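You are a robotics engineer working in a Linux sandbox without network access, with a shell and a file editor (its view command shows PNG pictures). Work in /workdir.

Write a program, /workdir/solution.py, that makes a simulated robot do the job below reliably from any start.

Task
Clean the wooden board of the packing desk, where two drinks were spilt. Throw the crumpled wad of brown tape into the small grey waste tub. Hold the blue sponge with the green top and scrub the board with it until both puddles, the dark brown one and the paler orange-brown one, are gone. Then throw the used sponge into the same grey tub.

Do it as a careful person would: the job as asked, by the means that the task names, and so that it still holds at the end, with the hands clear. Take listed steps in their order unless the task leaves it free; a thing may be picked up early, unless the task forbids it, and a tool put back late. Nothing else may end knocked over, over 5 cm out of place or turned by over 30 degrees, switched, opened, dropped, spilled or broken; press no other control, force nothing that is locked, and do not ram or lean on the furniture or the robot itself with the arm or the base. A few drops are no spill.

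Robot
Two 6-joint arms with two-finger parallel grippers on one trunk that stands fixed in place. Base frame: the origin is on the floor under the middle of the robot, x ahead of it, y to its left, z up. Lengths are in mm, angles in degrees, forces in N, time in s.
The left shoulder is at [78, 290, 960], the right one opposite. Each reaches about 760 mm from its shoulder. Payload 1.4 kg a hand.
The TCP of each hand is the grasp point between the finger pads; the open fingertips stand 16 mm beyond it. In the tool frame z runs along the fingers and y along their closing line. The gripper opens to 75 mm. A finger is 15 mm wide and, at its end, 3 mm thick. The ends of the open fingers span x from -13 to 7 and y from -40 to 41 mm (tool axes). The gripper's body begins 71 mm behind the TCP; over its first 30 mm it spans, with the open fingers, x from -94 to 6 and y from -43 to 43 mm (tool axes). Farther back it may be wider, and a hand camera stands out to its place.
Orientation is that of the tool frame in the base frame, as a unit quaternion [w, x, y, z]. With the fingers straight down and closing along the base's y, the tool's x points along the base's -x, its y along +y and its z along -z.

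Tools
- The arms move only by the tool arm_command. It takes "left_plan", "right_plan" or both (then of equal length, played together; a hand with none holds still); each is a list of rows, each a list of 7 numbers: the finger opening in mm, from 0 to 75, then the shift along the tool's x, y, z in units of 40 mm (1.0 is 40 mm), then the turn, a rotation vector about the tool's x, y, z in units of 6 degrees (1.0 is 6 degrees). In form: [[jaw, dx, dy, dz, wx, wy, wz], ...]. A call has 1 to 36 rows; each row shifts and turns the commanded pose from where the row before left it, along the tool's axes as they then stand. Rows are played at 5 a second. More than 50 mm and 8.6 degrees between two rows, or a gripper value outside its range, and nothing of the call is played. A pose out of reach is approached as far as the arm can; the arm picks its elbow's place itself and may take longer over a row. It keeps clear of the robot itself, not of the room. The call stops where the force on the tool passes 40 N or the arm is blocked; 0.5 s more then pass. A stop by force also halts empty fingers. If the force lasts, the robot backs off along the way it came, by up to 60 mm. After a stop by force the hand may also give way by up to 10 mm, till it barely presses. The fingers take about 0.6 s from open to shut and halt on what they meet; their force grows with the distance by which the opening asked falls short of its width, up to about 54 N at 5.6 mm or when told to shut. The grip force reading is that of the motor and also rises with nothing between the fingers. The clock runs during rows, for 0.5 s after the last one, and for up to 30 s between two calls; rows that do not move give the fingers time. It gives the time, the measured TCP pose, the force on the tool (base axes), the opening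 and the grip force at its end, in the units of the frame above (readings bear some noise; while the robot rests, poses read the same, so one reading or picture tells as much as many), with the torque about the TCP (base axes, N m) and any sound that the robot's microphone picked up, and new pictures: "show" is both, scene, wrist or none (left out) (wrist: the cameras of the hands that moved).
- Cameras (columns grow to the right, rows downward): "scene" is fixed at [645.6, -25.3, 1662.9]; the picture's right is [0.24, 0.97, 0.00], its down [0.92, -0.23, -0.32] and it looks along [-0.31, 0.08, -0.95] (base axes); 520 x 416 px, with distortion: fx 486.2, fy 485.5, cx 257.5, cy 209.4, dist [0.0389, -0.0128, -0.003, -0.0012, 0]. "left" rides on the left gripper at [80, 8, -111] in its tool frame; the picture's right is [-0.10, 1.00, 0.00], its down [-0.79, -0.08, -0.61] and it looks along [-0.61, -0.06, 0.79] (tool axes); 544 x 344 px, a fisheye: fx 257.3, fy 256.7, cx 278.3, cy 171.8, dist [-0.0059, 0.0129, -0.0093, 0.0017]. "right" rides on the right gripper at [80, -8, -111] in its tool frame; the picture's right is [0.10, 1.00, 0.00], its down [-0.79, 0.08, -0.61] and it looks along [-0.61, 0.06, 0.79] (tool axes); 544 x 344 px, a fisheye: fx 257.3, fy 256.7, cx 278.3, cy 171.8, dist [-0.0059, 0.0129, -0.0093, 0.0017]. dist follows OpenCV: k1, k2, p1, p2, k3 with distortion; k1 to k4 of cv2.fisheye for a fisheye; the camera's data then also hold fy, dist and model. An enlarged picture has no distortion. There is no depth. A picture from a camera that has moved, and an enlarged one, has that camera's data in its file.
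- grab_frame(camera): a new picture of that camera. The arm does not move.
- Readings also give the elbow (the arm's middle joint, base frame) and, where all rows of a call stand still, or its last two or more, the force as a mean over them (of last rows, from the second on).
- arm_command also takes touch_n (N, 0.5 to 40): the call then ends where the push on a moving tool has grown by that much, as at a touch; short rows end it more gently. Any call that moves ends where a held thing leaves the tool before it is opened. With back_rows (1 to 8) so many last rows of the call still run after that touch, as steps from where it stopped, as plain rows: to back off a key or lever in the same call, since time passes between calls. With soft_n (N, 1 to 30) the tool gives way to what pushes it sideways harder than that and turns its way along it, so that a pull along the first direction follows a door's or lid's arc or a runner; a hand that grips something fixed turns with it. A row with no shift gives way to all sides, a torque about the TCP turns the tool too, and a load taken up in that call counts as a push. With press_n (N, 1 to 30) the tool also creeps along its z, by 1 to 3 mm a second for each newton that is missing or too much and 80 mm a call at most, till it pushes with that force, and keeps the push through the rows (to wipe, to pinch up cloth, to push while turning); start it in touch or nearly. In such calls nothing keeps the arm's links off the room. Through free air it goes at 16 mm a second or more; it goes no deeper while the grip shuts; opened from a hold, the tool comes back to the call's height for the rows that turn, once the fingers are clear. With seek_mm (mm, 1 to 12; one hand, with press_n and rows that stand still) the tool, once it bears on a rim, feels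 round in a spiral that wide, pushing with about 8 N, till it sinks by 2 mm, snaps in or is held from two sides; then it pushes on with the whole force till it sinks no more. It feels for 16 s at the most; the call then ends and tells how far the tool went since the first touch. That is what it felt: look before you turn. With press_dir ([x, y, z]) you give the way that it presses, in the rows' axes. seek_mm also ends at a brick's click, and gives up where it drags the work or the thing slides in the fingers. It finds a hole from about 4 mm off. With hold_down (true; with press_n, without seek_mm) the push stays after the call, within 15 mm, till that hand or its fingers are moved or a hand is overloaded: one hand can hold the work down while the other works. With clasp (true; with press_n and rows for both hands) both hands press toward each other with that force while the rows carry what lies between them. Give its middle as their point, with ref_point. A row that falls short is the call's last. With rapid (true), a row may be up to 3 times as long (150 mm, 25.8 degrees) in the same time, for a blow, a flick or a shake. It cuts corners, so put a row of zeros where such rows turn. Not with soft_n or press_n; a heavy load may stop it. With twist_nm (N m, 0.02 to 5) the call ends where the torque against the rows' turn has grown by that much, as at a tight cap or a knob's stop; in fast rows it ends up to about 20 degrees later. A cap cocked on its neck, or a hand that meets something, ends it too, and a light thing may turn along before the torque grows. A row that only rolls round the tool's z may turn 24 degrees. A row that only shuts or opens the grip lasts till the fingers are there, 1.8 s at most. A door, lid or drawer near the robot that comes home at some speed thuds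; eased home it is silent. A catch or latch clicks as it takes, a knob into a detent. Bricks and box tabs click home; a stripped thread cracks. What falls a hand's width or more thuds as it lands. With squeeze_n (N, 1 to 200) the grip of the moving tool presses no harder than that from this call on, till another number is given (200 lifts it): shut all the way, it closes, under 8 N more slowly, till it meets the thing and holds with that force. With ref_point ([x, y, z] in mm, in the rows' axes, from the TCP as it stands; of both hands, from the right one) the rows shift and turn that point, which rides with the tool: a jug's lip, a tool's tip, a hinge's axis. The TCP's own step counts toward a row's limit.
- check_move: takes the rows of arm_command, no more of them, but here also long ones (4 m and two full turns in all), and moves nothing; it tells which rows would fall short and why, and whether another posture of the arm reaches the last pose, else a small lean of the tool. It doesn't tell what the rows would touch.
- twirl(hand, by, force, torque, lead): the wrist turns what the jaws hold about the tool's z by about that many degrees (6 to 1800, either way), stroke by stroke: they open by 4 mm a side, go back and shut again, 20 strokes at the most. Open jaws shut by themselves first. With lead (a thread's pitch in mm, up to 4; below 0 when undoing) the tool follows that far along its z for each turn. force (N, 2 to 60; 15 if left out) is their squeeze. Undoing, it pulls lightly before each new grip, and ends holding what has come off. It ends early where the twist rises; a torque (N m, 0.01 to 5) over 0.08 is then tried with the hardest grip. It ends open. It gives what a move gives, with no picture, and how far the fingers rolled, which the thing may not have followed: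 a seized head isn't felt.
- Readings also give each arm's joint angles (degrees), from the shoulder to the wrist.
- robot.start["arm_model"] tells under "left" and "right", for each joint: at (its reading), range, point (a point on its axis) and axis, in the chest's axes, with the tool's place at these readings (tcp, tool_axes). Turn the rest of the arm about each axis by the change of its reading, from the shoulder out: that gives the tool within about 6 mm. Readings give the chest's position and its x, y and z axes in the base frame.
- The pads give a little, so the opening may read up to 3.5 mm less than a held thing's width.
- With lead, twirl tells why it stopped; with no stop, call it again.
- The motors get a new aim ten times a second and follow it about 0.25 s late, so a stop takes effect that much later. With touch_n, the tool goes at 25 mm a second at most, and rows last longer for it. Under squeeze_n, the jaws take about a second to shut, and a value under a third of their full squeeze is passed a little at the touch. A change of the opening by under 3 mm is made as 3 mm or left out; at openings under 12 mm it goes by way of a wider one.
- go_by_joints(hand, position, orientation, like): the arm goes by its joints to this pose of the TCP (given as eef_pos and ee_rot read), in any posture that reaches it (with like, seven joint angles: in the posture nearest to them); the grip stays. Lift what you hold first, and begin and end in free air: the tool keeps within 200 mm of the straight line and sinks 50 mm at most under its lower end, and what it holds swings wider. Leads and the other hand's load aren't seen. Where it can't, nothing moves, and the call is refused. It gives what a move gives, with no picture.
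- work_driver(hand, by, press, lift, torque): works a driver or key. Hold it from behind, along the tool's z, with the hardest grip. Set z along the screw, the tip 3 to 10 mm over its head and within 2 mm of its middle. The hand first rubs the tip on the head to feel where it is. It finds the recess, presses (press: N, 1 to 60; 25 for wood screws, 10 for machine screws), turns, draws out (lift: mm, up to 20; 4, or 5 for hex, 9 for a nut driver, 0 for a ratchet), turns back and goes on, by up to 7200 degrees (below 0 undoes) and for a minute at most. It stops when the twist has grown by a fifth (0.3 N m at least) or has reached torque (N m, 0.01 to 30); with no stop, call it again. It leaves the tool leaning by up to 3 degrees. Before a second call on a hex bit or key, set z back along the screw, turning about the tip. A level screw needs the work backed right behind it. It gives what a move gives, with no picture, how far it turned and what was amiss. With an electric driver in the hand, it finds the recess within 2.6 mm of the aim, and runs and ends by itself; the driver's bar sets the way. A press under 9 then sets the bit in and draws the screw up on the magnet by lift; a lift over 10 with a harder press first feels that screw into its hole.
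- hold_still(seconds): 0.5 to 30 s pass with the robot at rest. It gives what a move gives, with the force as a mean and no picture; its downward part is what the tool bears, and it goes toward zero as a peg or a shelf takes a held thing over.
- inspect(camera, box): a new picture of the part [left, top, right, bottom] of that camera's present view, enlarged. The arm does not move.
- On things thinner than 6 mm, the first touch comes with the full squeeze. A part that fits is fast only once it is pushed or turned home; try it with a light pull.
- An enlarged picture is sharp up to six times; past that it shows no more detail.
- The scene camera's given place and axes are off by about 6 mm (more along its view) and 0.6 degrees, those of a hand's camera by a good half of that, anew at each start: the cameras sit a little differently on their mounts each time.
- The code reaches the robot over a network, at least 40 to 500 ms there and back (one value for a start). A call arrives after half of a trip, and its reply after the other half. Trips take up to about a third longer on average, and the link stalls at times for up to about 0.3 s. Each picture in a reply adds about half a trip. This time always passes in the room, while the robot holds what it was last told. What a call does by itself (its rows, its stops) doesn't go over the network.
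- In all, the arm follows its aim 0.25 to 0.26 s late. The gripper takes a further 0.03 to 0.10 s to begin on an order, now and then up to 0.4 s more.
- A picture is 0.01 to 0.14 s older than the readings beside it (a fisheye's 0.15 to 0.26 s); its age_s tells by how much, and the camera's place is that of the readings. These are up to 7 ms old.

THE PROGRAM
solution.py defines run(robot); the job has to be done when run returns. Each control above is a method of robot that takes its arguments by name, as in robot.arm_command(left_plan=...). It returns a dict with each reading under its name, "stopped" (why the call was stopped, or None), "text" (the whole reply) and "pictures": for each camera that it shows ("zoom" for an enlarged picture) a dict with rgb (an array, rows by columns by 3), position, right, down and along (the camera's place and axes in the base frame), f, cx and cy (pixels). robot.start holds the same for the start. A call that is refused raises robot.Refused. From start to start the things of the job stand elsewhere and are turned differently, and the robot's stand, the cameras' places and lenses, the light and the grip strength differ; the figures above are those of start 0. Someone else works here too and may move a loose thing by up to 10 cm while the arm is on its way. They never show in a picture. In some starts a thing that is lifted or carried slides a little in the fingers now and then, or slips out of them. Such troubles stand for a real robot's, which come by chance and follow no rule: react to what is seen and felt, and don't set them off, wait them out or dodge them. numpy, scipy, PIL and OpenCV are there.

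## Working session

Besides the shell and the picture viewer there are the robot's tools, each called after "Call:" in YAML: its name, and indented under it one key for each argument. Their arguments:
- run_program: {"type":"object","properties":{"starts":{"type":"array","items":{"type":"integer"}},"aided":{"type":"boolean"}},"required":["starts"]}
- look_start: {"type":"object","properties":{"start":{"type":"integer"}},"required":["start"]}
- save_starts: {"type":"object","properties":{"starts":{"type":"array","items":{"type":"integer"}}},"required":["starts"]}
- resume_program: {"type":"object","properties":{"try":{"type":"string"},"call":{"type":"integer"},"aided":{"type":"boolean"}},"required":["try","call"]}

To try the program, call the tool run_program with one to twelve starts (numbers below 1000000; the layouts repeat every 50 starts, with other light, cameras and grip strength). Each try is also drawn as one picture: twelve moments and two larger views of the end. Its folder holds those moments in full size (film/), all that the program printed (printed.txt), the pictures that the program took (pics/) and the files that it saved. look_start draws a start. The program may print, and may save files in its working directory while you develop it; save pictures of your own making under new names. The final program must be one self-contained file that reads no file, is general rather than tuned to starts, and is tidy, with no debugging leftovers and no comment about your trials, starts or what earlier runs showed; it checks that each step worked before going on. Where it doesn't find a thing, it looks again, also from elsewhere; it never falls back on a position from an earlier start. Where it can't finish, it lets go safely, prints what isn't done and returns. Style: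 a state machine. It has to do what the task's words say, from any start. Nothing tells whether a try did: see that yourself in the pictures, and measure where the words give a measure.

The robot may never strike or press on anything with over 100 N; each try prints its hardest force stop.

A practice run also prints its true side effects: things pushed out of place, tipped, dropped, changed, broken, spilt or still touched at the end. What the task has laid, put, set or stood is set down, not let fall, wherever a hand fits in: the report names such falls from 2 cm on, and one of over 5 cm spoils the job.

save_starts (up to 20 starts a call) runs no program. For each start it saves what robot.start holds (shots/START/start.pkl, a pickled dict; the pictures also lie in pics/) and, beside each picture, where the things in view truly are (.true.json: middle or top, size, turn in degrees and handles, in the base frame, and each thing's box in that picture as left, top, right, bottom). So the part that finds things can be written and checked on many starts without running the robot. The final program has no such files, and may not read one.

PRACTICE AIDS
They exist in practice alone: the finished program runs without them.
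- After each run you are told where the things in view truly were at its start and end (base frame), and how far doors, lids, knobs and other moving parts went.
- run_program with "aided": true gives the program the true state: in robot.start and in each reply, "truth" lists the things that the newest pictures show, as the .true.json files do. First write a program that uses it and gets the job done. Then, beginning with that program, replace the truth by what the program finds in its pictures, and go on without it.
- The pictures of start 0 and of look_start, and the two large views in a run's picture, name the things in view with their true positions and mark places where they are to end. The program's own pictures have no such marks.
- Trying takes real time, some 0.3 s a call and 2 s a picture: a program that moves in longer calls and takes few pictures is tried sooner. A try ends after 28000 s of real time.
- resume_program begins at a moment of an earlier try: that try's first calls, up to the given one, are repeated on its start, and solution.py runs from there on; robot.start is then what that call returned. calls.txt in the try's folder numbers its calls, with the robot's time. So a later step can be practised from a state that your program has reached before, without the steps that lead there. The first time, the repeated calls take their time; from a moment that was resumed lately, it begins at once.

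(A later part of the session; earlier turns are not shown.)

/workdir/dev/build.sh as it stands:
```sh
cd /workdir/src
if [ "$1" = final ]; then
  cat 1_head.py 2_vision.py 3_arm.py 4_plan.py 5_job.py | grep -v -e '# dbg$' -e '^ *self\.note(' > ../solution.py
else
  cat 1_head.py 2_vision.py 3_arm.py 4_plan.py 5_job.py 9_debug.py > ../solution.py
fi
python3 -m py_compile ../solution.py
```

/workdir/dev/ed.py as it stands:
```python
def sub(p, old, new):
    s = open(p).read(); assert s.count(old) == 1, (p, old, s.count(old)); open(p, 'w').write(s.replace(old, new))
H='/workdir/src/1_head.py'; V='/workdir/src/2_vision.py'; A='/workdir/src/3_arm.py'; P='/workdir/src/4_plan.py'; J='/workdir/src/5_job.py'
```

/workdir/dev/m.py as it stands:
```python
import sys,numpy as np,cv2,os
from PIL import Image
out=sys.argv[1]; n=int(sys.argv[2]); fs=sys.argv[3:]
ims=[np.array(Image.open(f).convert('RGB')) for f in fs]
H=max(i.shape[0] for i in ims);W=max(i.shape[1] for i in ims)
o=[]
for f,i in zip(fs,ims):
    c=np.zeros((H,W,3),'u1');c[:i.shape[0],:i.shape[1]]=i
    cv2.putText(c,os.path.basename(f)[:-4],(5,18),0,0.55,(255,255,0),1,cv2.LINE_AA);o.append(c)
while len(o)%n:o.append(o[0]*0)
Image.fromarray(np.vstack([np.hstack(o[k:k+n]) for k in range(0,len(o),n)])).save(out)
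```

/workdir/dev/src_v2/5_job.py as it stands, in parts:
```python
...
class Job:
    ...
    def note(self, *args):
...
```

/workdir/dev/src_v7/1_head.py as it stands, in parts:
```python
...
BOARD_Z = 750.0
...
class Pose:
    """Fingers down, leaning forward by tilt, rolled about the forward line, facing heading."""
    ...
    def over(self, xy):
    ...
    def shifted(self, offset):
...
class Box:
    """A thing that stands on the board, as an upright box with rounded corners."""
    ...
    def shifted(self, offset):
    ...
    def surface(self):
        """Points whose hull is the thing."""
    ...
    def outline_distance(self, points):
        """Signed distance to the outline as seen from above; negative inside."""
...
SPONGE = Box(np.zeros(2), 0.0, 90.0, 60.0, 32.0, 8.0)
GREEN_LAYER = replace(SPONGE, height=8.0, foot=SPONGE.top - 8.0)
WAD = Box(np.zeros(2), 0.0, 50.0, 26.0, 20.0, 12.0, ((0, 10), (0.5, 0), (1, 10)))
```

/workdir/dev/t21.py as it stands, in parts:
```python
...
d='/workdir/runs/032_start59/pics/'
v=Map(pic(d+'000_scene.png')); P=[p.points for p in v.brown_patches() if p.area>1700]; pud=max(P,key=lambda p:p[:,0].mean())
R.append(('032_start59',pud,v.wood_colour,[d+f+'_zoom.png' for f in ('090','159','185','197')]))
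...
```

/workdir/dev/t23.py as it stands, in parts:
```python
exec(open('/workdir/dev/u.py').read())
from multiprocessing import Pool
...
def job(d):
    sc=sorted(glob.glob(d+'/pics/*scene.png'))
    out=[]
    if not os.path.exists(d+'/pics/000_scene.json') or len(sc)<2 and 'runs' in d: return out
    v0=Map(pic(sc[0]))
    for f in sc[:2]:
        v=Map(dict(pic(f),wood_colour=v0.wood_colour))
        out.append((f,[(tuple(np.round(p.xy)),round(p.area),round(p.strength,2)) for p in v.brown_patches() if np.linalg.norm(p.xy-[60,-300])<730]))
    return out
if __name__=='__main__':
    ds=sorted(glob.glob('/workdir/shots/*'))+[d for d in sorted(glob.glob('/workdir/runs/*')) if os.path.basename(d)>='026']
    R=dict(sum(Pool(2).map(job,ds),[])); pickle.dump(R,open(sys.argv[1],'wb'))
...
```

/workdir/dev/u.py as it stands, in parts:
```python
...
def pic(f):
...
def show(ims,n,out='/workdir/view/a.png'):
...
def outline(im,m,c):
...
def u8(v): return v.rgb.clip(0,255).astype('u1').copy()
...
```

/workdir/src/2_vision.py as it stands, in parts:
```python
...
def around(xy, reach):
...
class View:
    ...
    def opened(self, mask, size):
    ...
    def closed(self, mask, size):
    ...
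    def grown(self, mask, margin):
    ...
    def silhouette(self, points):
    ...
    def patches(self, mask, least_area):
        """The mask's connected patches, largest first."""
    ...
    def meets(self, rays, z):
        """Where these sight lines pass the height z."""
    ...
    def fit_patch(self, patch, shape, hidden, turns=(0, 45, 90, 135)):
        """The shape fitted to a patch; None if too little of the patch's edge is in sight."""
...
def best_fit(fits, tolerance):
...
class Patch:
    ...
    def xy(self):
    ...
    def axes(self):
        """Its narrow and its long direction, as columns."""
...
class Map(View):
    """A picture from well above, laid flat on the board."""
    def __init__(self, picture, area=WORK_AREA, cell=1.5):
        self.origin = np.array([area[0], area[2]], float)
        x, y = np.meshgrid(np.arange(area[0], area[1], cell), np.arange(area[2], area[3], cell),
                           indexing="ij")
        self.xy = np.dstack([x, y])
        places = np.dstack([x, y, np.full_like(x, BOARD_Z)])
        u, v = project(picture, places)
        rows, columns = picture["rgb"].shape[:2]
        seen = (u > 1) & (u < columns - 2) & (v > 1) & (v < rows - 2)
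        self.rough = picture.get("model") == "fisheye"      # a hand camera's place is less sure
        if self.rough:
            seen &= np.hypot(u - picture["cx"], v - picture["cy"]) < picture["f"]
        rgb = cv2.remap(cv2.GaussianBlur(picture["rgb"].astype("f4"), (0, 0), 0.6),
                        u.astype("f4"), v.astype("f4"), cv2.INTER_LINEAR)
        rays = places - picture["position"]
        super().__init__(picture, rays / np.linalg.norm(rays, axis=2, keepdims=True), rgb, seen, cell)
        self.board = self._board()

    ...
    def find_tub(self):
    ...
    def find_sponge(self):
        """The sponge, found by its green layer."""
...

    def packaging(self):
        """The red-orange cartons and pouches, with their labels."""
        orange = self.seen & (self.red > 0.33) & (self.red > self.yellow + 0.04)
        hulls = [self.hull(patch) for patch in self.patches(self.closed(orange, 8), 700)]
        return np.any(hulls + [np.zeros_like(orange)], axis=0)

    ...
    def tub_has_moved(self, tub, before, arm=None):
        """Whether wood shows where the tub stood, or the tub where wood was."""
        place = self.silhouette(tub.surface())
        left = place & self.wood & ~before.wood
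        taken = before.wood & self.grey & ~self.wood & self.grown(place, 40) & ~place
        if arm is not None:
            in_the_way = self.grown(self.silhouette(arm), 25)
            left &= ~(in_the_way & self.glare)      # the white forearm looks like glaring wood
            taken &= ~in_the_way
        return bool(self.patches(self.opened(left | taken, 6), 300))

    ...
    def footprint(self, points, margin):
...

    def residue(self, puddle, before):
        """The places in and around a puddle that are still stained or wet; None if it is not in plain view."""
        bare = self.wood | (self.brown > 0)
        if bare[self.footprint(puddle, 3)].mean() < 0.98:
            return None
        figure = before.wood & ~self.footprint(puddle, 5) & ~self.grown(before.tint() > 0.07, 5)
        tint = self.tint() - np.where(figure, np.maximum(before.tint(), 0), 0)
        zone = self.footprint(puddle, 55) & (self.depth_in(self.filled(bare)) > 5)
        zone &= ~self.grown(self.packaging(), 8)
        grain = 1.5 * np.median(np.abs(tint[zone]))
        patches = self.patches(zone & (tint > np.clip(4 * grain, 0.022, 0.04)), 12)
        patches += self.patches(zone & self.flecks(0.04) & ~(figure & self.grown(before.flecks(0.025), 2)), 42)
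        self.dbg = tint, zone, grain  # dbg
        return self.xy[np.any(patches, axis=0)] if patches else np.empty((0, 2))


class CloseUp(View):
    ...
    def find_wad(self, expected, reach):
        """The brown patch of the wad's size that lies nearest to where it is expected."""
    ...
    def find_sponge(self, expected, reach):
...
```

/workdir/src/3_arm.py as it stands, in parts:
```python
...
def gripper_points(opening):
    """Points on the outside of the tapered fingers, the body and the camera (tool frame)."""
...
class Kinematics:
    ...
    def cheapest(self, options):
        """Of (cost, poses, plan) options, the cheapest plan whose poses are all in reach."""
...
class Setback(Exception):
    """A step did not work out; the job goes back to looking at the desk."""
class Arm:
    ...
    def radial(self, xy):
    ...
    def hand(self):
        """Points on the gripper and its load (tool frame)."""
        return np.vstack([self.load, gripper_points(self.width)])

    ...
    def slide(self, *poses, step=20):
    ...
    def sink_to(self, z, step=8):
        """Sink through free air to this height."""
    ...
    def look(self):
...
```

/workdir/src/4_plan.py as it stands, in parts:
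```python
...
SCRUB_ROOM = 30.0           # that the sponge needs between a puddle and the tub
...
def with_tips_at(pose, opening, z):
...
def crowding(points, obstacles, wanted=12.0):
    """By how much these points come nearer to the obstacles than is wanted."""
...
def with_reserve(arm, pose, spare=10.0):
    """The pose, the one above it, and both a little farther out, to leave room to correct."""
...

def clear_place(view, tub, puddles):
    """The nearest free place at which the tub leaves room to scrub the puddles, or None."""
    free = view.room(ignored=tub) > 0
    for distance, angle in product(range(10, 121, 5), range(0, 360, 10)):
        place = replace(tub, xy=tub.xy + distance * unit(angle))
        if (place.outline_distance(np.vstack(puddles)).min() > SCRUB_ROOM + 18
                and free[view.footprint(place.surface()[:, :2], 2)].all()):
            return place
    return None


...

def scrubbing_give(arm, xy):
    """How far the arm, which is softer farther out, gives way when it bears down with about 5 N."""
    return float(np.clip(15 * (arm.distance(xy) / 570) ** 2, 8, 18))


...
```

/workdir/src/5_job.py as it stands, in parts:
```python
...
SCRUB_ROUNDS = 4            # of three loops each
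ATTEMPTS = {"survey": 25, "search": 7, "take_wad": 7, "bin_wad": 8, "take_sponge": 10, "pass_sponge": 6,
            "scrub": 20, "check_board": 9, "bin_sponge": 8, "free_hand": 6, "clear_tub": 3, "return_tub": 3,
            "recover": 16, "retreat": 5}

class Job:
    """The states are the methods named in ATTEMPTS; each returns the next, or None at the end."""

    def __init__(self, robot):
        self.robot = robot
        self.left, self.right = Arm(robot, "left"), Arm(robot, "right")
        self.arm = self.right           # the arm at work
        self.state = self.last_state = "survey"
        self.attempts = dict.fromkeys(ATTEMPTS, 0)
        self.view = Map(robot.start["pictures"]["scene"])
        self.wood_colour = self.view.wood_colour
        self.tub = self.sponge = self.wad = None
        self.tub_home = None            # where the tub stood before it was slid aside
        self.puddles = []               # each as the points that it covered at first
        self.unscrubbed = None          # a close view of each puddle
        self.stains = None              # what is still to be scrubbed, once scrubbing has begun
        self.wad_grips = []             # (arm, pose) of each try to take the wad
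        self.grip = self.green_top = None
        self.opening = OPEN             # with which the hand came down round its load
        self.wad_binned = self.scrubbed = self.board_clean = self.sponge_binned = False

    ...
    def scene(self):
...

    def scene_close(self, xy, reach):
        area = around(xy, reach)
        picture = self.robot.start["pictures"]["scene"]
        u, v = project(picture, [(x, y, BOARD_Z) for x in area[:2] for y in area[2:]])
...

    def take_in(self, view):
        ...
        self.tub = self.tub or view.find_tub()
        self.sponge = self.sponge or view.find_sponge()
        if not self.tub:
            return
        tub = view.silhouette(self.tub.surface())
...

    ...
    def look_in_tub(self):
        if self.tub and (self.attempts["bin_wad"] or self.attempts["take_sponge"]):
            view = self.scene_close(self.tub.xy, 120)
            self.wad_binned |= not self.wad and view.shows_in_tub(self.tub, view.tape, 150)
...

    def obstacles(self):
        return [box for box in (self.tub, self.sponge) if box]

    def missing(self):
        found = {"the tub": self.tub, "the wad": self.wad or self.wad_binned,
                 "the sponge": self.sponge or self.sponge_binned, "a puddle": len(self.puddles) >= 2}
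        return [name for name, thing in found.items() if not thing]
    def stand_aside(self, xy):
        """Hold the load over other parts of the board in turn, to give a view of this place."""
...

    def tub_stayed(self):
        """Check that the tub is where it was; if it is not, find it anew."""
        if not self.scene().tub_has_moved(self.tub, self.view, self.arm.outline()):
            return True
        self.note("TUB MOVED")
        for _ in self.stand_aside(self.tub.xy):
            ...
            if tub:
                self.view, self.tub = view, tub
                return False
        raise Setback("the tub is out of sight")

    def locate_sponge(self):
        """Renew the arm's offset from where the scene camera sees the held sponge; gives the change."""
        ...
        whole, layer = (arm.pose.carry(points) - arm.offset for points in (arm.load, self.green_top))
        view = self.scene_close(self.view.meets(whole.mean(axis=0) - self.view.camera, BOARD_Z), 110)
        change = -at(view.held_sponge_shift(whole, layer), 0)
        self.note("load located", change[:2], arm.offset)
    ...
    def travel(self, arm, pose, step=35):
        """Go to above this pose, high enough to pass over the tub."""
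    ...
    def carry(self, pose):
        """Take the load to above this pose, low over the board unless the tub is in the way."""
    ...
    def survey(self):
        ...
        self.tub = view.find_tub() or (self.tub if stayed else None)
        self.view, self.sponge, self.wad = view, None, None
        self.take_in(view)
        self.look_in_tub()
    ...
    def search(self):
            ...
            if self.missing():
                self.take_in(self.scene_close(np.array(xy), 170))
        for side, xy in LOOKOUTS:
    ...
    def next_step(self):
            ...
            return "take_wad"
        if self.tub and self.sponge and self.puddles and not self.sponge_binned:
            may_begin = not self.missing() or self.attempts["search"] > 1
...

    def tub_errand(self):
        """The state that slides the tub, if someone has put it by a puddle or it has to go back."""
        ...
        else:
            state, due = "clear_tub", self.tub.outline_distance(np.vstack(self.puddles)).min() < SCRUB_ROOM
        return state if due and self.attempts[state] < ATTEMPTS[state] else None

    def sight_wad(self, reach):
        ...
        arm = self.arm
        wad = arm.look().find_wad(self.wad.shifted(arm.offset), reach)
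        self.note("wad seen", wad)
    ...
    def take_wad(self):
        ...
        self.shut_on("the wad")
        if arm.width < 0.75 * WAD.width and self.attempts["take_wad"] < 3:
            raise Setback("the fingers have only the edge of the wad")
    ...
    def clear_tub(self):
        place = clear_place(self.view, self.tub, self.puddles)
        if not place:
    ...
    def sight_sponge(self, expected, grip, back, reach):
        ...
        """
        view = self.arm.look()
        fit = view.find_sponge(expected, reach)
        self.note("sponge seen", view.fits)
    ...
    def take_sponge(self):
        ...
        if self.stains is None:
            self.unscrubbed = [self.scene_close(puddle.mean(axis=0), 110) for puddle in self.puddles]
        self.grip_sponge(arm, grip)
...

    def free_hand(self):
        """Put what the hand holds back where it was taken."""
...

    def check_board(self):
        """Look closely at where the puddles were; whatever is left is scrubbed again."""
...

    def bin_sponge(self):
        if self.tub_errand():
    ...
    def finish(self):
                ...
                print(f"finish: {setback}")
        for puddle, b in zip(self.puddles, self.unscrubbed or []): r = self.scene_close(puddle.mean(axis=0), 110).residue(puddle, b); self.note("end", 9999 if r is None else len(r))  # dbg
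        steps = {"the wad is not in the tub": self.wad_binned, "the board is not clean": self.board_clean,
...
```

View /workdir/view/a.png

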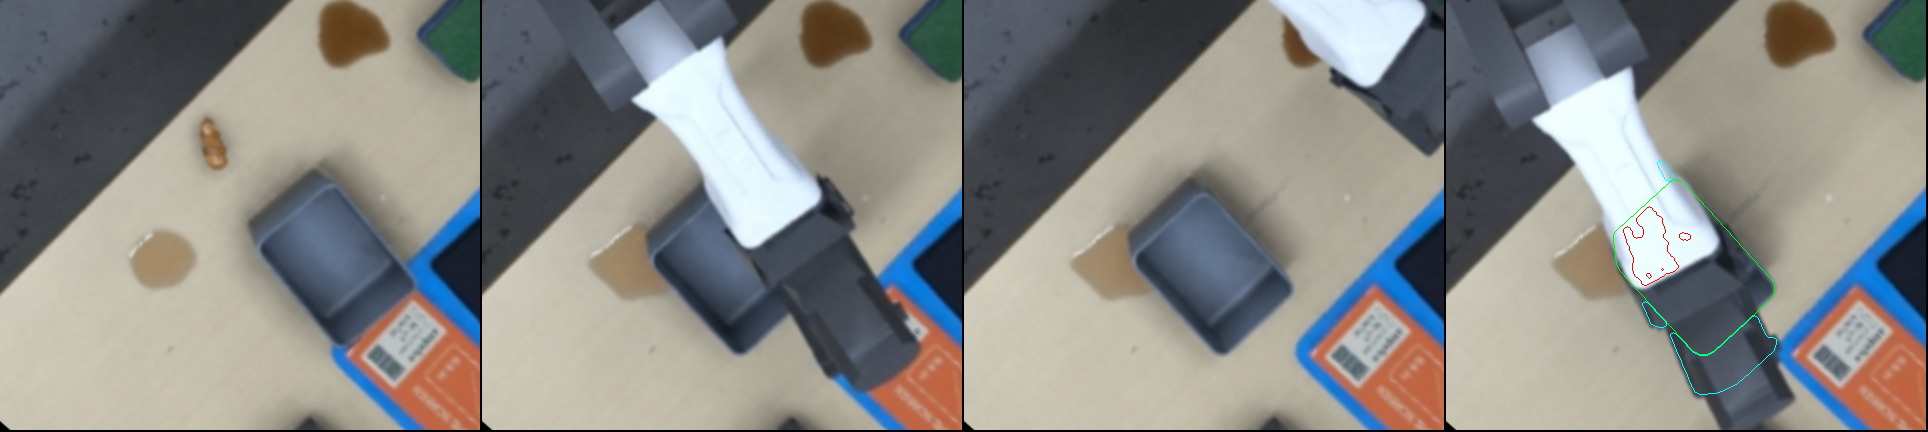

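```bash
cd /workdir/dev; cat > e45.py <<'E'
from ed import *
sub(V,'''            left &= ~(in_the_way & self.glare)      # the white forearm looks like glaring wood
''','''            white = self.glare | (self.light > -0.1) & (self.brown < -0.06)
            left &= ~(in_the_way & white)       # the white forearm looks like bright wood
''')
sub(J,'''        if not self.scene().tub_has_moved(self.tub, self.view, self.arm.outline()):
            return True
''','''        if self.misled_in == self.state or not self.scene().tub_has_moved(self.tub, self.view, self.arm.outline()):
            return True
''')
sub(J,'''            if tub:
                self.view, self.tub = view, tub
''','''            if tub:
                self.misled_in = self.state if np.linalg.norm(tub.xy - self.tub.xy) < 6 else None
                self.view, self.tub = view, tub
''')
sub(J,'''        self.puddles = []  ''','''        self.misled_in = None           # the state in which the tub wrongly seemed to have moved
        self.puddles = []  ''')
E
python3 e45.py; cat > t22.py <<'E'
exec(open('/workdir/dev/u.py').read())
ims=[]
for r in ('034_start66','034_start59'):
  d='/workdir/runs/'+r+'/pics/'
  v0=Map(pic(d+'000_scene.png')); F=sorted(glob.glob(d+'*scene.png'))
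  for f in F[1:]:
    v=Map(dict(pic(f),wood_colour=v0.wood_colour),(450,780,-250,130),1.3)
    if v.find_tub() and v.wood.mean()>0.5:
        im=u8(v); cv2.putText(im,r[4:]+' '+f[-13:-10],(2,12),0,0.4,(0,0,255),1); ims.append(im)
show(ims,6)
E
python3 t22.py; grep "tub plan\|slid\|pinched\|survey B" ../runs/034_start66/log.txt | cut -c1-220
```

```text
#3 t7 p1 survey Box([591.8  45.6] yaw -45 foot 750.0) Box([468.3 169.4] yaw -79 foot 750.0) Box([477.1  10.8] yaw 21 foot 750.0) <[397.4  62.7] [ 620.  -123.9]> |r [ 264.3 -438.6  997.2] [-30.1  11.7  -0.1] w75.0 F[-2.9 
#40 t69 p10 survey Box([598.9 -30.4] yaw -47 foot 750.0) Box([468.3 169.4] yaw -79 foot 750.0) None <[397.4  63.7] [ 620.3 -126.1]> |r [ 268.  -439.1  999.1] [-30.1  12.   -0.3] w0.0 F[-2.5  4.  -4. ]
#40 t69 p10 tub plan Pose([547.3  12.1 811.6] [43.2 35.   0. ]) [-20.5  56.4   0. ] |r [ 268.  -439.1  999.1] [-30.1  12.   -0.3] w0.0 F[-2.5  4.  -4. ]
#46 t85 p11 pinched |r [548.   11.4 806.9] [42.9 35.2 -0.2] w2.7 F[-5.5 -3.4  0.1]
#47 t88 p11 slid |r [528.4  67.7 807.8] [43.4 35.3 -0.2] w2.7 F[-6.  -6.2  0.1]
#55 t104 p14 survey Box([582.6  22.7] yaw -47 foot 750.0) Box([468.3 169.5] yaw -79 foot 750.0) None <[397.4  63.7] [ 620.6 -122.4]> |r [ 270.  -441.6 1001. ] [-30.1  12.2  -0.4] w0.0 F[-0.6  0.7 -0.5]
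#85 t160 p19 survey Box([582.6  22.8] yaw -47 foot 750.0) Box([467.6 167.4] yaw 50 foot 750.0) None <[397.4  63.7] [ 620.8 -122.2]> |l [ 298.3  389.9 1029.7] [20.6 17.7  0.2] w0.0 F[-3.3 -1.6 -4. ]
#189 t417 p43 survey Box([582.7  23. ] yaw -47 foot 750.0) Box([471.7 168.9] yaw 49 foot 750.0) None <[397.4  63.7] [ 620.8 -122.2]> |r [ 268.9 -439.5 1000.7] [-30.4  12.7  -0.1] w0.0 F[-3.6  3.8 -4.3]
#189 t417 p43 tub plan Pose([529.3  53.8 816.1] [42.8 35.   0. ]) [ 16.2 -53.4   0. ] |r [ 268.9 -439.5 1000.7] [-30.4  12.7  -0.1] w0.0 F[-3.6  3.8 -4.3]
#195 t433 p44 pinched |r [529.7  52.7 810.6] [42.4 35.5 -0.3] w2.5 F[-2.5 -2.3  0.4]
#196 t435 p44 slid |r [545.5   8.3 810.3] [42.8 36.1 -0.1] w2.5 F[4.7 3.9 0.1]
#204 t452 p47 survey Box([603.6 -26.5] yaw -49 foot 750.0) Box([471.9 168.8] yaw 49 foot 750.0) None <[397.4  63.7] [ 620.8 -122.2]> |r [ 267.5 -437.6 1003.5] [-30.1  12.6  -0.4] w0.0 F[-4.4  1.3 -4.3]
#236 t505 p58 survey Box([603.6 -26.5] yaw -49 foot 750.0) Box([584.7 -23.6] yaw -40 foot 750.0) None <[397.4  63.7] [ 620.8 -122.2]> |r [ 266.2 -438.1 1002.4] [-30.4  12.8  -0.3] w0.0 F[-3.2  3.4 -3.1]
```

View /workdir/view/a.png

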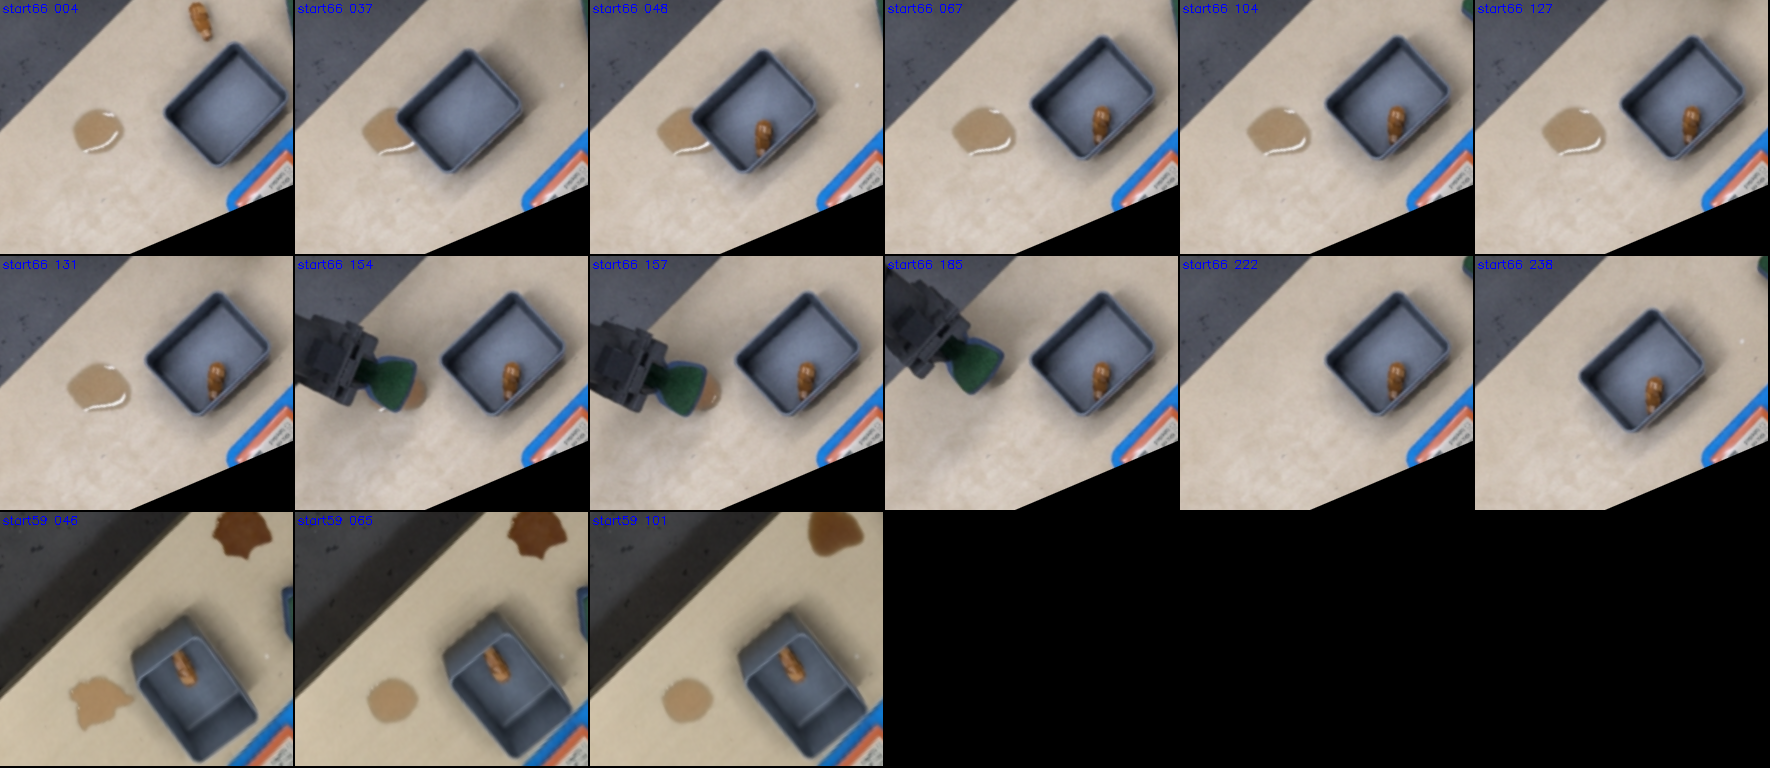

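```bash
cd /workdir/dev; F=""; for r in 034_start63 034_start66 034_start59; do F="$F $(ls ../runs/$r/pics/*_right.png | sed -n 2,5p)"; done; python3 m.py ../view/b.png 4 $F; python3 -c "
from PIL import Image
i=Image.open('/workdir/view/b.png'); i.resize((i.width*2//3,i.height*2//3)).save('/workdir/view/b.png')"
```

```text
(no output)
```

View /workdir/view/b.png

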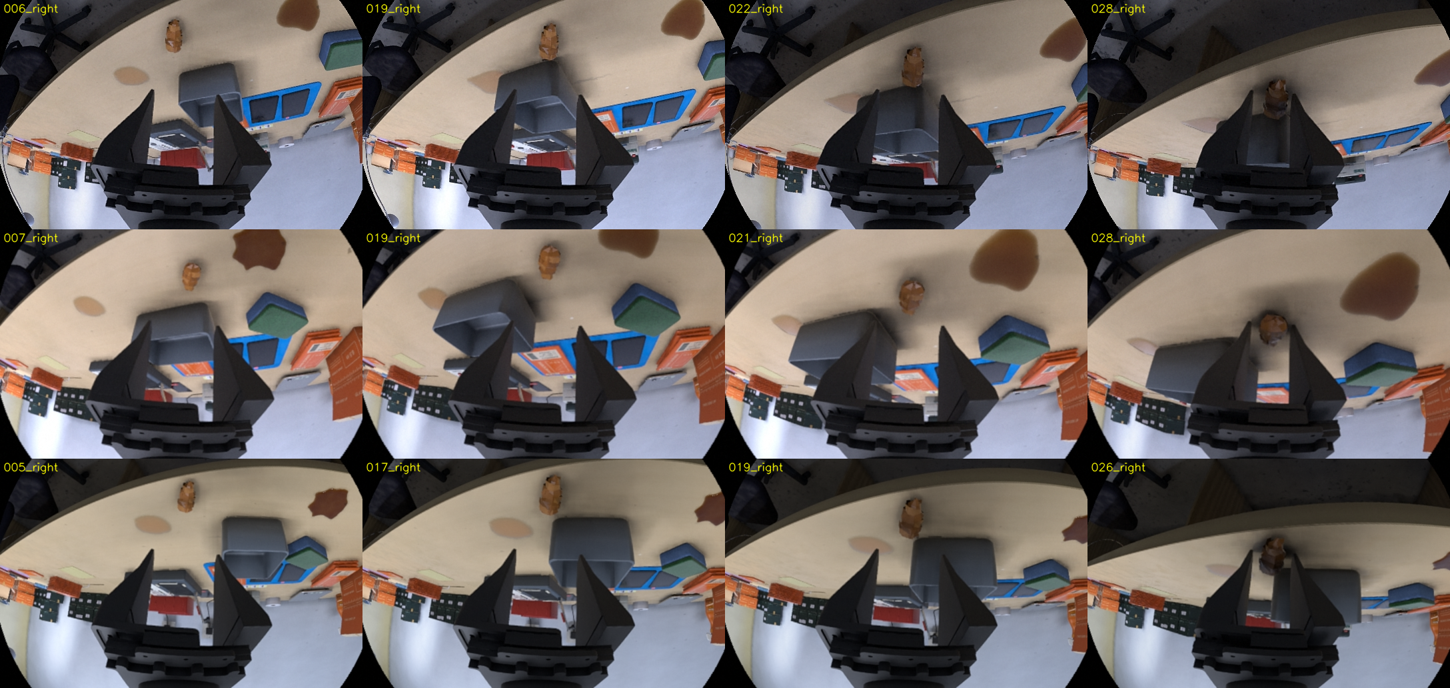

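```bash
cd /workdir/dev; cat > e46.py <<'E'
from ed import *
sub(J,'''    def tub_stayed(self):
        """Check that the tub is where it was; if it is not, find it anew."""
        if self.misled_in == self.state or not self.scene().tub_has_moved(self.tub, self.view, self.arm.outline()):
            return True
''','''    def tub_seems_moved(self):
        """Alarms that keep coming in one state are the arm's own doing, and are no longer heeded."""
        moved = self.alarms[self.state] < 3 and self.scene().tub_has_moved(self.tub, self.view, self.arm.outline())
        self.alarms[self.state] += moved
        return moved

    def tub_stayed(self):
        """With a load in the hand, check that the tub is where it was; if it is not, find it anew."""
        if not self.tub_seems_moved():
            return True
''')
sub(J,'''                self.misled_in = self.state if np.linalg.norm(tub.xy - self.tub.xy) < 6 else None
''','')
sub(J,'''        self.misled_in = None           # the state in which the tub wrongly seemed to have moved
''','')
sub(J,'''        self.attempts = dict.fromkeys(ATTEMPTS, 0)
''','''        self.attempts = dict.fromkeys(ATTEMPTS, 0)
        self.alarms = dict.fromkeys(ATTEMPTS, 0)
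''')
sub(J,'''    def locate_sponge(self):''','''    def close_look(self):
        """The hand camera's view on the way to a grip, which was planned round the tub."""
        if self.tub_seems_moved():
            raise Setback("the tub is not where it was")
        return self.arm.look()

    def locate_sponge(self):''')
sub(J,"wad = arm.look().find_wad(","wad = self.close_look().find_wad(")
sub(J,"        view = self.arm.look()\n","        view = self.close_look()\n")
sub(A,'''        """Points on the gripper and its load (tool frame)."""
        return np.vstack([self.load, gripper_points(self.width)])''','''        """Points on the gripper and its load (tool frame)."""
        return np.vstack([gripper_points(self.width), *([] if self.load is None else [self.load])])''')
sub(J,'"take_wad": 7','"take_wad": 9')
sub(J,'''        if arm.width < 0.75 * WAD.width and self.attempts["take_wad"] < 3:''','''        if arm.width < 0.75 * WAD.width and self.attempts["take_wad"] < 4:''')
E
python3 e46.py; cat > t22.py <<'E'
exec(open('/workdir/dev/u.py').read())
d='/workdir/runs/032_start61/pics/'
v0=Map(pic(d+'000_scene.png'))
v=Map(dict(pic(d+'090_scene.png'),wood_colour=v0.wood_colour),(300,520,120,340),0.6)
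a=u8(v);b=u8(v);outline(b,v.green,(0,255,0));outline(b,v.blue,(255,255,0))
print(v.camera)
show([a,b,pic(d+'060_left.png')['rgb'],pic(d+'110_left.png')['rgb']],4)
E
python3 t22.py
```

```text
[ 410.5   10.3 1793.8]
```

View /workdir/view/a.png

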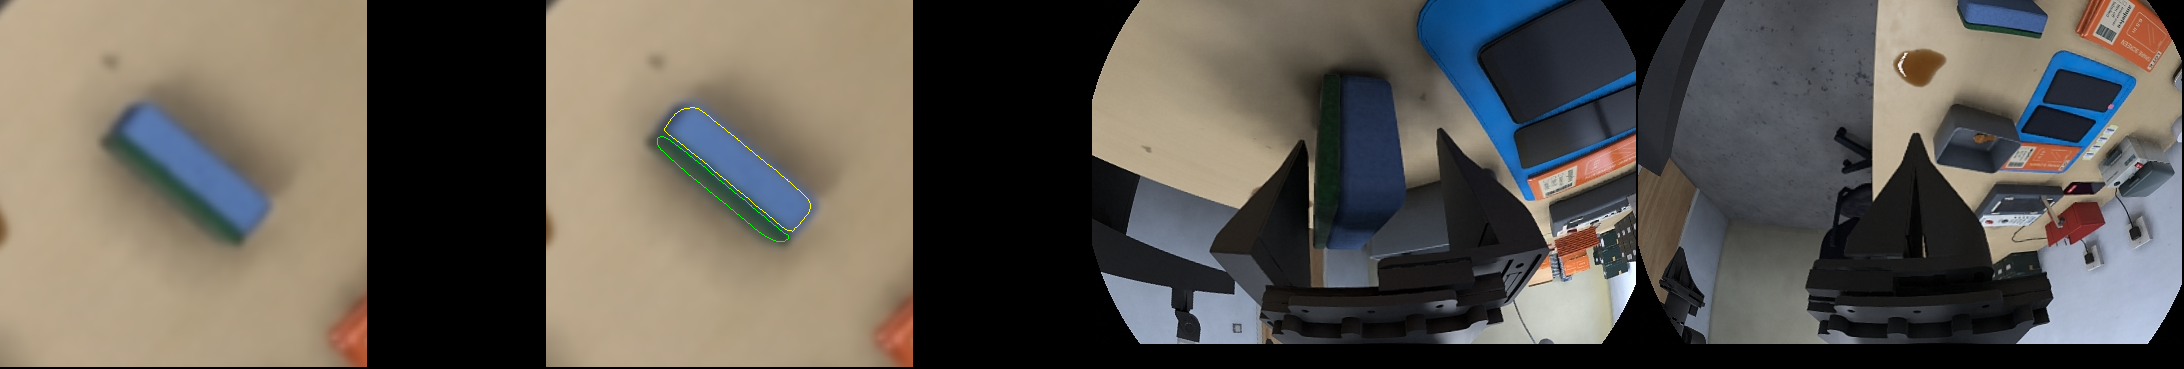

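```bash
cd /workdir/runs; grep -H "SETBACK" 02[2-9]*/log.txt 03*/log.txt | sed 's/|.*T:/ T:/; s/|.*//' | cut -c1-210 | grep -v "no room to slide"; ls -d 02[2-9]* 03* | wc -l; grep -l "TUB MOVED" */log.txt | tr '\n' ' '
```

```text
022_start0/log.txt:#24 t37 p5 SETBACK the right arm stopped: stopped in row 4 (right hand): the held thing left the tool; the commanded pose is now the measured one  T:wad[451. -81. 760.]
022_start21/log.txt:#22 t42 p5 SETBACK the right arm stopped: stopped in row 6 (right hand): the held thing left the tool; the commanded pose is now the measured one  T:wad[430.  78. 757.]
022_start21/log.txt:#51 t98 p21 SETBACK the wad is not where it was  T:tub[485.  38. 780.]
022_start21/log.txt:#78 t157 p37 SETBACK the wad is not where it was  T:tub[485.  38. 780.]
022_start21/log.txt:#105 t216 p53 SETBACK the wad is not where it was  T:tub[485.  38. 780.]
022_start22/log.txt:#72 t109 p20 SETBACK the right arm stopped: stopped in row 3 (right hand): the force on the tool passed its limit at 40 N (the readings are from after the stop); the commanded pose is now th
026_start22/log.txt:#52 t84 p12 SETBACK something is under the right hand  T:sponge[451. 194. 766.]
026_start37/log.txt:#26 t43 p5 SETBACK the right arm stopped: stopped in row 5 (right hand): the held thing left the tool; the commanded pose is now the measured one  T:wad[532. -99. 760.]
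026_start37/log.txt:#240 t426 p83 SETBACK a puddle's place is out of sight  T:sponge[ 652. -172.  863.]
026_start37/log.txt:#257 t446 p90 SETBACK a puddle's place is out of sight  T:sponge[ 652. -173.  864.]
026_start37/log.txt:#273 t464 p97 SETBACK a puddle's place is out of sight  T:sponge[ 656. -172.  867.]
026_start37/log.txt:#289 t483 p104 SETBACK a puddle's place is out of sight  T:sponge[ 651. -171.  861.]
026_start37/log.txt:#306 t503 p111 SETBACK a puddle's place is out of sight  T:sponge[ 655. -173.  867.]
026_start37/log.txt:#322 t522 p118 SETBACK a puddle's place is out of sight  T:sponge[ 653. -172.  866.]
026_start8/log.txt:#82 t145 p17 SETBACK something is under the right hand  T:sponge[406. 207. 766.]
028_start18/log.txt:#135 t283 p34 SETBACK the right arm stopped: stopped in row 1 (right hand): the force on the tool passed its limit at 40 N (the readings are from after the stop); the commanded pose is now t
028_start18/log.txt:#138 t286 p34 SETBACK the right arm stopped: stopped in row 1 (right hand): the force on the tool passed its limit at 40 N (the readings are from after the stop); the commanded pose is now t
028_start18/log.txt:#140 t288 p34 SETBACK the right arm stopped: stopped in row 4 (right hand): the force on the tool passed its limit at 40 N (the readings are from after the stop); the commanded pose is now t
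028_start18/log.txt:#143 t292 p34 SETBACK the right arm stopped: stopped in row 1 (right hand): the force on the tool passed its limit at 40 N (the readings are from after the stop); the commanded pose is now t
028_start18/log.txt:#145 t294 p34 SETBACK the right arm stopped: stopped in row 5 (right hand): the force on the tool passed its limit at 40 N (the readings are from after the stop); the commanded pose is now t
028_start18/log.txt:#147 t297 p34 SETBACK the right arm stopped: stopped in row 6 (right hand): the force on the tool passed its limit at 40 N (the readings are from after the stop); the commanded pose is now t
028_start18/log.txt:#149 t300 p34 SETBACK the right arm stopped: stopped in row 4 (right hand): the force on the tool passed its limit at 40 N (the readings are from after the stop); the commanded pose is now t
028_start18/log.txt:#151 t302 p34 SETBACK the right arm stopped: stopped in row 5 (right hand): the force on the tool passed its limit at 40 N (the readings are from after the stop); the commanded pose is now t
028_start18/log.txt:#153 t305 p34 SETBACK the right arm stopped: stopped in row 8 (right hand): the force on the tool passed its limit at 40 N (the readings are from after the stop); the commanded pose is now t
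028_start18/log.txt:#155 t308 p34 SETBACK the right arm stopped: stopped in row 4 (right hand): the force on the tool passed its limit at 40 N (the readings are from after the stop); the commanded pose is now t
028_start18/log.txt:#157 t310 p34 SETBACK the right arm stopped: stopped in row 6 (right hand): the force on the tool passed its limit at 40 N (the readings are from after the stop); the commanded pose is now t
028_start18/log.txt:#159 t313 p34 SETBACK the right arm stopped: stopped in row 5 (right hand): the force on the tool passed its limit at 40 N (the readings are from after the stop); the commanded pose is now t
028_start18/log.txt:#161 t316 p34 SETBACK the right arm stopped: stopped in row 6 (right hand): the force on the tool passed its limit at 40 N (the readings are from after the stop); the commanded pose is now t
028_start18/log.txt:#163 t319 p34 SETBACK the right arm stopped: stopped in row 6 (right hand): the force on the tool passed its limit at 40 N (the readings are from after the stop); the commanded pose is now t
028_start18/log.txt:#165 t321 p34 SETBACK the right arm stopped: stopped in row 5 (right hand): the force on the tool passed its limit at 40 N (the readings are from after the stop); the commanded pose is now t
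028_start18/log.txt:#167 t324 p34 SETBACK the right arm stopped: stopped in row 3 (right hand): the force on the tool passed its limit at 40 N (the readings are from after the stop); the commanded pose is now t
028_start18/log.txt:#169 t327 p34 SETBACK the right arm stopped: stopped in row 8 (right hand): the force on the tool passed its limit at 40 N (the readings are from after the stop); the commanded pose is now t
030_start51/log.txt:#106 t213 p28 SETBACK a puddle's place is out of sight  T:sponge[ 596. -166.  839.]
030_start51/log.txt:#120 t232 p33 SETBACK a puddle's place is out of sight  T:sponge[ 596. -165.  840.]
030_start51/log.txt:#135 t252 p38 SETBACK a puddle's place is out of sight  T:sponge[ 596. -165.  839.]
030_start51/log.txt:#150 t272 p43 SETBACK a puddle's place is out of sight  T:sponge[ 596. -165.  838.]
030_start51/log.txt:#165 t292 p48 SETBACK a puddle's place is out of sight  T:sponge[ 597. -166.  839.]
030_start51/log.txt:#180 t312 p53 SETBACK a puddle's place is out of sight  T:sponge[ 596. -165.  838.]
030_start51/log.txt:#195 t332 p58 SETBACK a puddle's place is out of sight  T:sponge[ 597. -165.  838.]
030_start51/log.txt:#210 t351 p63 SETBACK a puddle's place is out of sight  T:sponge[ 597. -166.  838.]
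030_start51/log.txt:#225 t371 p68 SETBACK a puddle's place is out of sight  T:sponge[ 597. -167.  838.]
032_start8/log.txt:#164 t328 p41 SETBACK a puddle's place is out of sight  T:sponge[ 660. -117.  840.]
032_start8/log.txt:#179 t350 p46 SETBACK a puddle's place is out of sight  T:sponge[ 661. -115.  838.]
032_start8/log.txt:#194 t373 p51 SETBACK a puddle's place is out of sight  T:sponge[ 661. -116.  839.]
032_start8/log.txt:#209 t395 p56 SETBACK a puddle's place is out of sight  T:sponge[ 660. -116.  840.]
032_start8/log.txt:#224 t418 p61 SETBACK a puddle's place is out of sight  T:sponge[ 662. -115.  841.]
032_start8/log.txt:#239 t440 p66 SETBACK a puddle's place is out of sight  T:sponge[ 663. -116.  841.]
032_start8/log.txt:#254 t462 p71 SETBACK a puddle's place is out of sight  T:sponge[ 662. -115.  839.]
032_start8/log.txt:#269 t485 p76 SETBACK a puddle's place is out of sight  T:sponge[ 664. -117.  840.]
032_start8/log.txt:#284 t507 p81 SETBACK a puddle's place is out of sight  T:sponge[ 663. -117.  839.]
81
018_start6/log.txt 022_start22/log.txt 026_start8/log.txt 027_start11/log.txt 027_start13/log.txt 027_start26/log.txt 028_start18/log.txt 028_start34/log.txt 030_start51/log.txt 032_start0/log.txt 032_start22/log.txt 032_start51/log.txt 032_start59/log.txt 032_start60/log.txt 032_start8/log.txt 034_start59/log.txt 034_start63/log.txt 034_start66/log.txt 
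```

```bash
cd /workdir/dev; cat > e47.py <<'E'
from ed import *
sub(H,'''WAD = Box(''','''TIPPED_SPONGE = replace(SPONGE, width=SPONGE.height, height=SPONGE.width, corner=3.0)
WAD = Box(''')
sub(V,'''    def packaging(self):''','''    def find_tipped_sponge(self):
        """The sponge if it lies on its side, with the yaw at which the blue is left of the green."""
        for patch in self.patches(self.opened(self.closed(self.green | self.blue, 6), 10), 2000):
            green, blue = self.xy[patch & self.green], self.xy[patch & self.blue]
            if min(len(green), len(blue)) > 0.1 * patch.sum():
                fit = best_fit([self.fit_patch(patch, TIPPED_SPONGE, ~self.seen)], 3.0)
                if fit:
                    side = (blue.mean(axis=0) - green.mean(axis=0)) @ fit.box.axes[1]
                    return replace(fit.box, yaw=fit.box.yaw + 180 * (side < 0))
        return None

    def packaging(self):''')
sub(V,'''    def residue(self, puddle, before):
        """The places in and around a puddle that are still stained or wet; None if it is not in plain view."""
        bare = self.wood | (self.brown > 0)
        if bare[self.footprint(puddle, 3)].mean() < 0.98:
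            return None
''','''    def residue(self, puddle, before, tub):
        """The places in and around a puddle that are still stained or wet; None if it is not in plain view."""
        bare = self.wood | (self.brown > 0)
        place, behind_tub = self.footprint(puddle, 3), self.grown(self.silhouette(tub.surface()), 8)
        if bare[place].mean() < 0.8 or (bare | behind_tub)[place].mean() < 0.98:
            return None
''')
sub(V,'''        zone &= ~self.grown(self.packaging(), 8)
''','''        zone &= ~self.grown(self.packaging(), 8) & ~(behind_tub & ~self.grown(self.wood, 3))
''') if False else None
sub(V,'''        self.origin = np.array([area[0], area[2]], float)
''','''        self.area, self.origin = area, np.array([area[0], area[2]], float)
''')
sub(P,'''def scrubbing_give(''','''def plan_push(arm, sponge, tub):
    """Poses between which the shut fingers push the tipped sponge over onto its blue face, or None."""
    hand = gripper_points(0)
    options = []
    for turn, tilt in product(range(-60, 61, 15), (10, 25, 40)):
        pose = with_tips_at(Pose(sponge.middle, arm.radial(sponge.xy) + turn, tilt), 0, sponge.top - 14)
        start, end = (pose.over(sponge.xy + way * sponge.axes[1]) for way in (-60, 30))
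        cost = abs(turn) / 15 + crowding(start.carry(hand), [sponge, tub], 20) + crowding(end.carry(hand), [tub])
        options.append((cost, with_reserve(arm, start) + with_reserve(arm, end), (start, end)))
    return arm.model.cheapest(options)


def scrubbing_give(''')
sub(J,'''        self.tub = self.sponge = self.wad = None
''','''        self.tub = self.sponge = self.tipped_sponge = self.wad = None
''')
sub(J,'''    def scene_close(self, xy, reach):
        area = around(xy, reach)
''','''    def scene_close(self, area):
''')
s=open(J).read()
s=s.replace('self.scene_close(self.tub.xy, 120)','self.scene_close(around(self.tub.xy, 120))')
s=s.replace('self.scene_close(np.array(xy), 170)','self.scene_close(around(xy, 170))')
s=s.replace('''        view = self.scene_close(self.view.meets(whole.mean(axis=0) - self.view.camera, BOARD_Z), 110)
''','''        view = self.scene_close(around(self.view.meets(whole.mean(axis=0) - self.view.camera, BOARD_Z), 110))
''')
s=s.replace('self.unscrubbed = [self.scene_close(puddle.mean(axis=0), 110) for','self.unscrubbed = [self.scene_close(around(puddle.mean(axis=0), 110)) for')
s=s.replace('r = self.scene_close(puddle.mean(axis=0), 110).residue(puddle, b)','r = self.scene_close(b.area).residue(puddle, b, self.tub)')
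open(J,'w').write(s)
sub(J,'''        self.sponge = self.sponge or view.find_sponge()
''','''        self.sponge = self.sponge or view.find_sponge()
        self.tipped_sponge = None if self.sponge else self.tipped_sponge or view.find_tipped_sponge()
''')
sub(J,'''        return [box for box in (self.tub, self.sponge) if box]''','''        return [box for box in (self.tub, self.sponge, self.tipped_sponge) if box]''')
sub(J,'''        found = {"the tub": self.tub, "the wad": self.wad or self.wad_binned,
                 "the sponge": self.sponge or self.sponge_binned, "a puddle": len(self.puddles) >= 2}''',
'''        found = {"the tub": self.tub, "the wad": self.wad or self.wad_binned, "a puddle": len(self.puddles) >= 2,
                 "the sponge": self.sponge or self.tipped_sponge or self.sponge_binned}''')
sub(J,'''        self.view, self.sponge, self.wad = view, None, None
''','''        self.view, self.sponge, self.tipped_sponge, self.wad = view, None, None, None
''')
sub(J,'''        if self.tub and self.sponge and self.puddles and not self.sponge_binned:''','''        if self.tub and self.tipped_sponge and not self.sponge_binned:
            return "lay_sponge_flat"
        if self.tub and self.sponge and self.puddles and not self.sponge_binned:''')
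sub(J,'''    def free_hand(self):''','''    def lay_sponge_flat(self):
        for arm in (self.right, self.left):
            push = plan_push(arm, self.tipped_sponge.shifted(arm.offset), self.tub.shifted(arm.offset))
            if push:
                start, end = push
                self.note("push", start, end)
                self.arm, arm.opening = arm, 0
                self.travel(arm, start)
                arm.sink_to(start.z)
                self.note("down")
                arm.slide(arm.aim.shifted(end.position - start.position), step=8)
                self.note("pushed")
                return "survey"
        raise Setback("the sponge is out of reach")

    def free_hand(self):''')
s=open(J).read()
a=s.index('    def check_board(self):'); b=s.index('    def bin_sponge(self):')
s=s[:a]+'''    def look_for_residue(self, puddle, before):
        for _ in self.stand_aside(puddle.mean(axis=0)):
            residue = self.scene_close(before.area).residue(puddle, before, self.tub)
            if residue is not None:
                self.note("residue", puddle.mean(axis=0), len(residue), residue.mean(axis=0) if len(residue) else "")
                return residue
        return None

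    def check_board(self):
        """Look closely at where the puddles were; whatever is left is scrubbed again."""
        residues = [self.look_for_residue(*pair) for pair in zip(self.puddles, self.unscrubbed)]
        self.stains = [residue for residue in residues if residue is not None and len(residue)]
        clean = not self.stains and all(residue is not None for residue in residues)
        self.board_clean = clean and len(self.puddles) >= 2
        self.scrubbed = clean or self.attempts["check_board"] >= BOARD_CHECKS
        return "bin_sponge" if self.scrubbed else "scrub" if self.stains else "free_hand"

'''+s[b:]
open(J,'w').write(s)
sub(J,'''            state, due = "clear_tub", self.tub.outline_distance(np.vstack(self.puddles)).min() < SCRUB_ROOM
''','''            state, due = "clear_tub", self.tub.outline_distance(self.needing_room()).min() < SCRUB_ROOM
''')
sub(J,'''    def tub_errand(self):''','''    def needing_room(self):
        """The points of the puddles, and of stains that have outlasted several scrubs."""
        return np.vstack(self.puddles + (self.stains if self.attempts["check_board"] > 2 else []))

    def tub_errand(self):''')
sub(J,'clear_place(self.view, self.tub, self.puddles)','clear_place(self.view, self.tub, self.needing_room())')
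sub(P,'''def clear_place(view, tub, puddles):
    """The nearest free place at which the tub leaves room to scrub the puddles, or None."""''','''def clear_place(view, tub, stain):
    """The nearest free place at which the tub leaves room to scrub these points, or None."""''')
sub(P,'place.outline_distance(np.vstack(puddles))','place.outline_distance(stain)')
s=open(J).read()
a=s.index('ATTEMPTS = {'); b=s.index('\n\nclass Job')
s=s[:a]+'''BOARD_CHECKS = 6
ATTEMPTS = {"survey": 30, "search": 7, "take_wad": 9, "bin_wad": 8, "take_sponge": 14, "pass_sponge": 8,
            "lay_sponge_flat": 4, "scrub": 24, "check_board": 9, "bin_sponge": 8, "free_hand": 10,
            "clear_tub": 3, "return_tub": 3, "recover": 20, "retreat": 5}
'''+s[b:]
open(J,'w').write(s)
E
python3 e47.py; sh build.sh; cat > t22.py <<'E'
exec(open('/workdir/dev/u.py').read())
d='/workdir/runs/032_start61/pics/'
v0=Map(pic(d+'000_scene.png'))
for f in ('090_scene.png','110_left.png','107_right.png'):
    v=Map(dict(pic(d+f),wood_colour=v0.wood_colour if 'scene' in f else None)); print(v.find_tipped_sponge())
for i in range(40):
    v=Map(pic(f'/workdir/shots/{i}/pics/000_scene.png')); t=v.find_tipped_sponge()
    if t: print(i,t.xy,bool(v.find_sponge()))
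E
python3 t22.py; sed -n 70,76p ../runs/032_start61/calls.txt | cut -c1-150
```

```text
Box(xy=array([404.51, 223.68]), yaw=np.float64(53.74788486064361), length=90.0, width=32.0, height=60.0, corner=3.0, profile=((0, 0), (1, 0)), foot=np.float64(750.0))
Box(xy=array([409.46, 216.06]), yaw=np.float64(53.14365017630717), length=90.0, width=32.0, height=60.0, corner=3.0, profile=((0, 0), (1, 0)), foot=np.float64(750.0))
Box(xy=array([415.09, 261.02]), yaw=np.float64(47.81039395310441), length=90.0, width=32.0, height=60.0, corner=3.0, profile=((0, 0), (1, 0)), foot=np.float64(750.0))
70 124.1 s arm_command
71 129.5 s arm_command
72 129.7 s grab_frame
73 130.2 s inspect
74 130.4 s inspect
75 130.8 s inspect
76 131.1 s inspect
```

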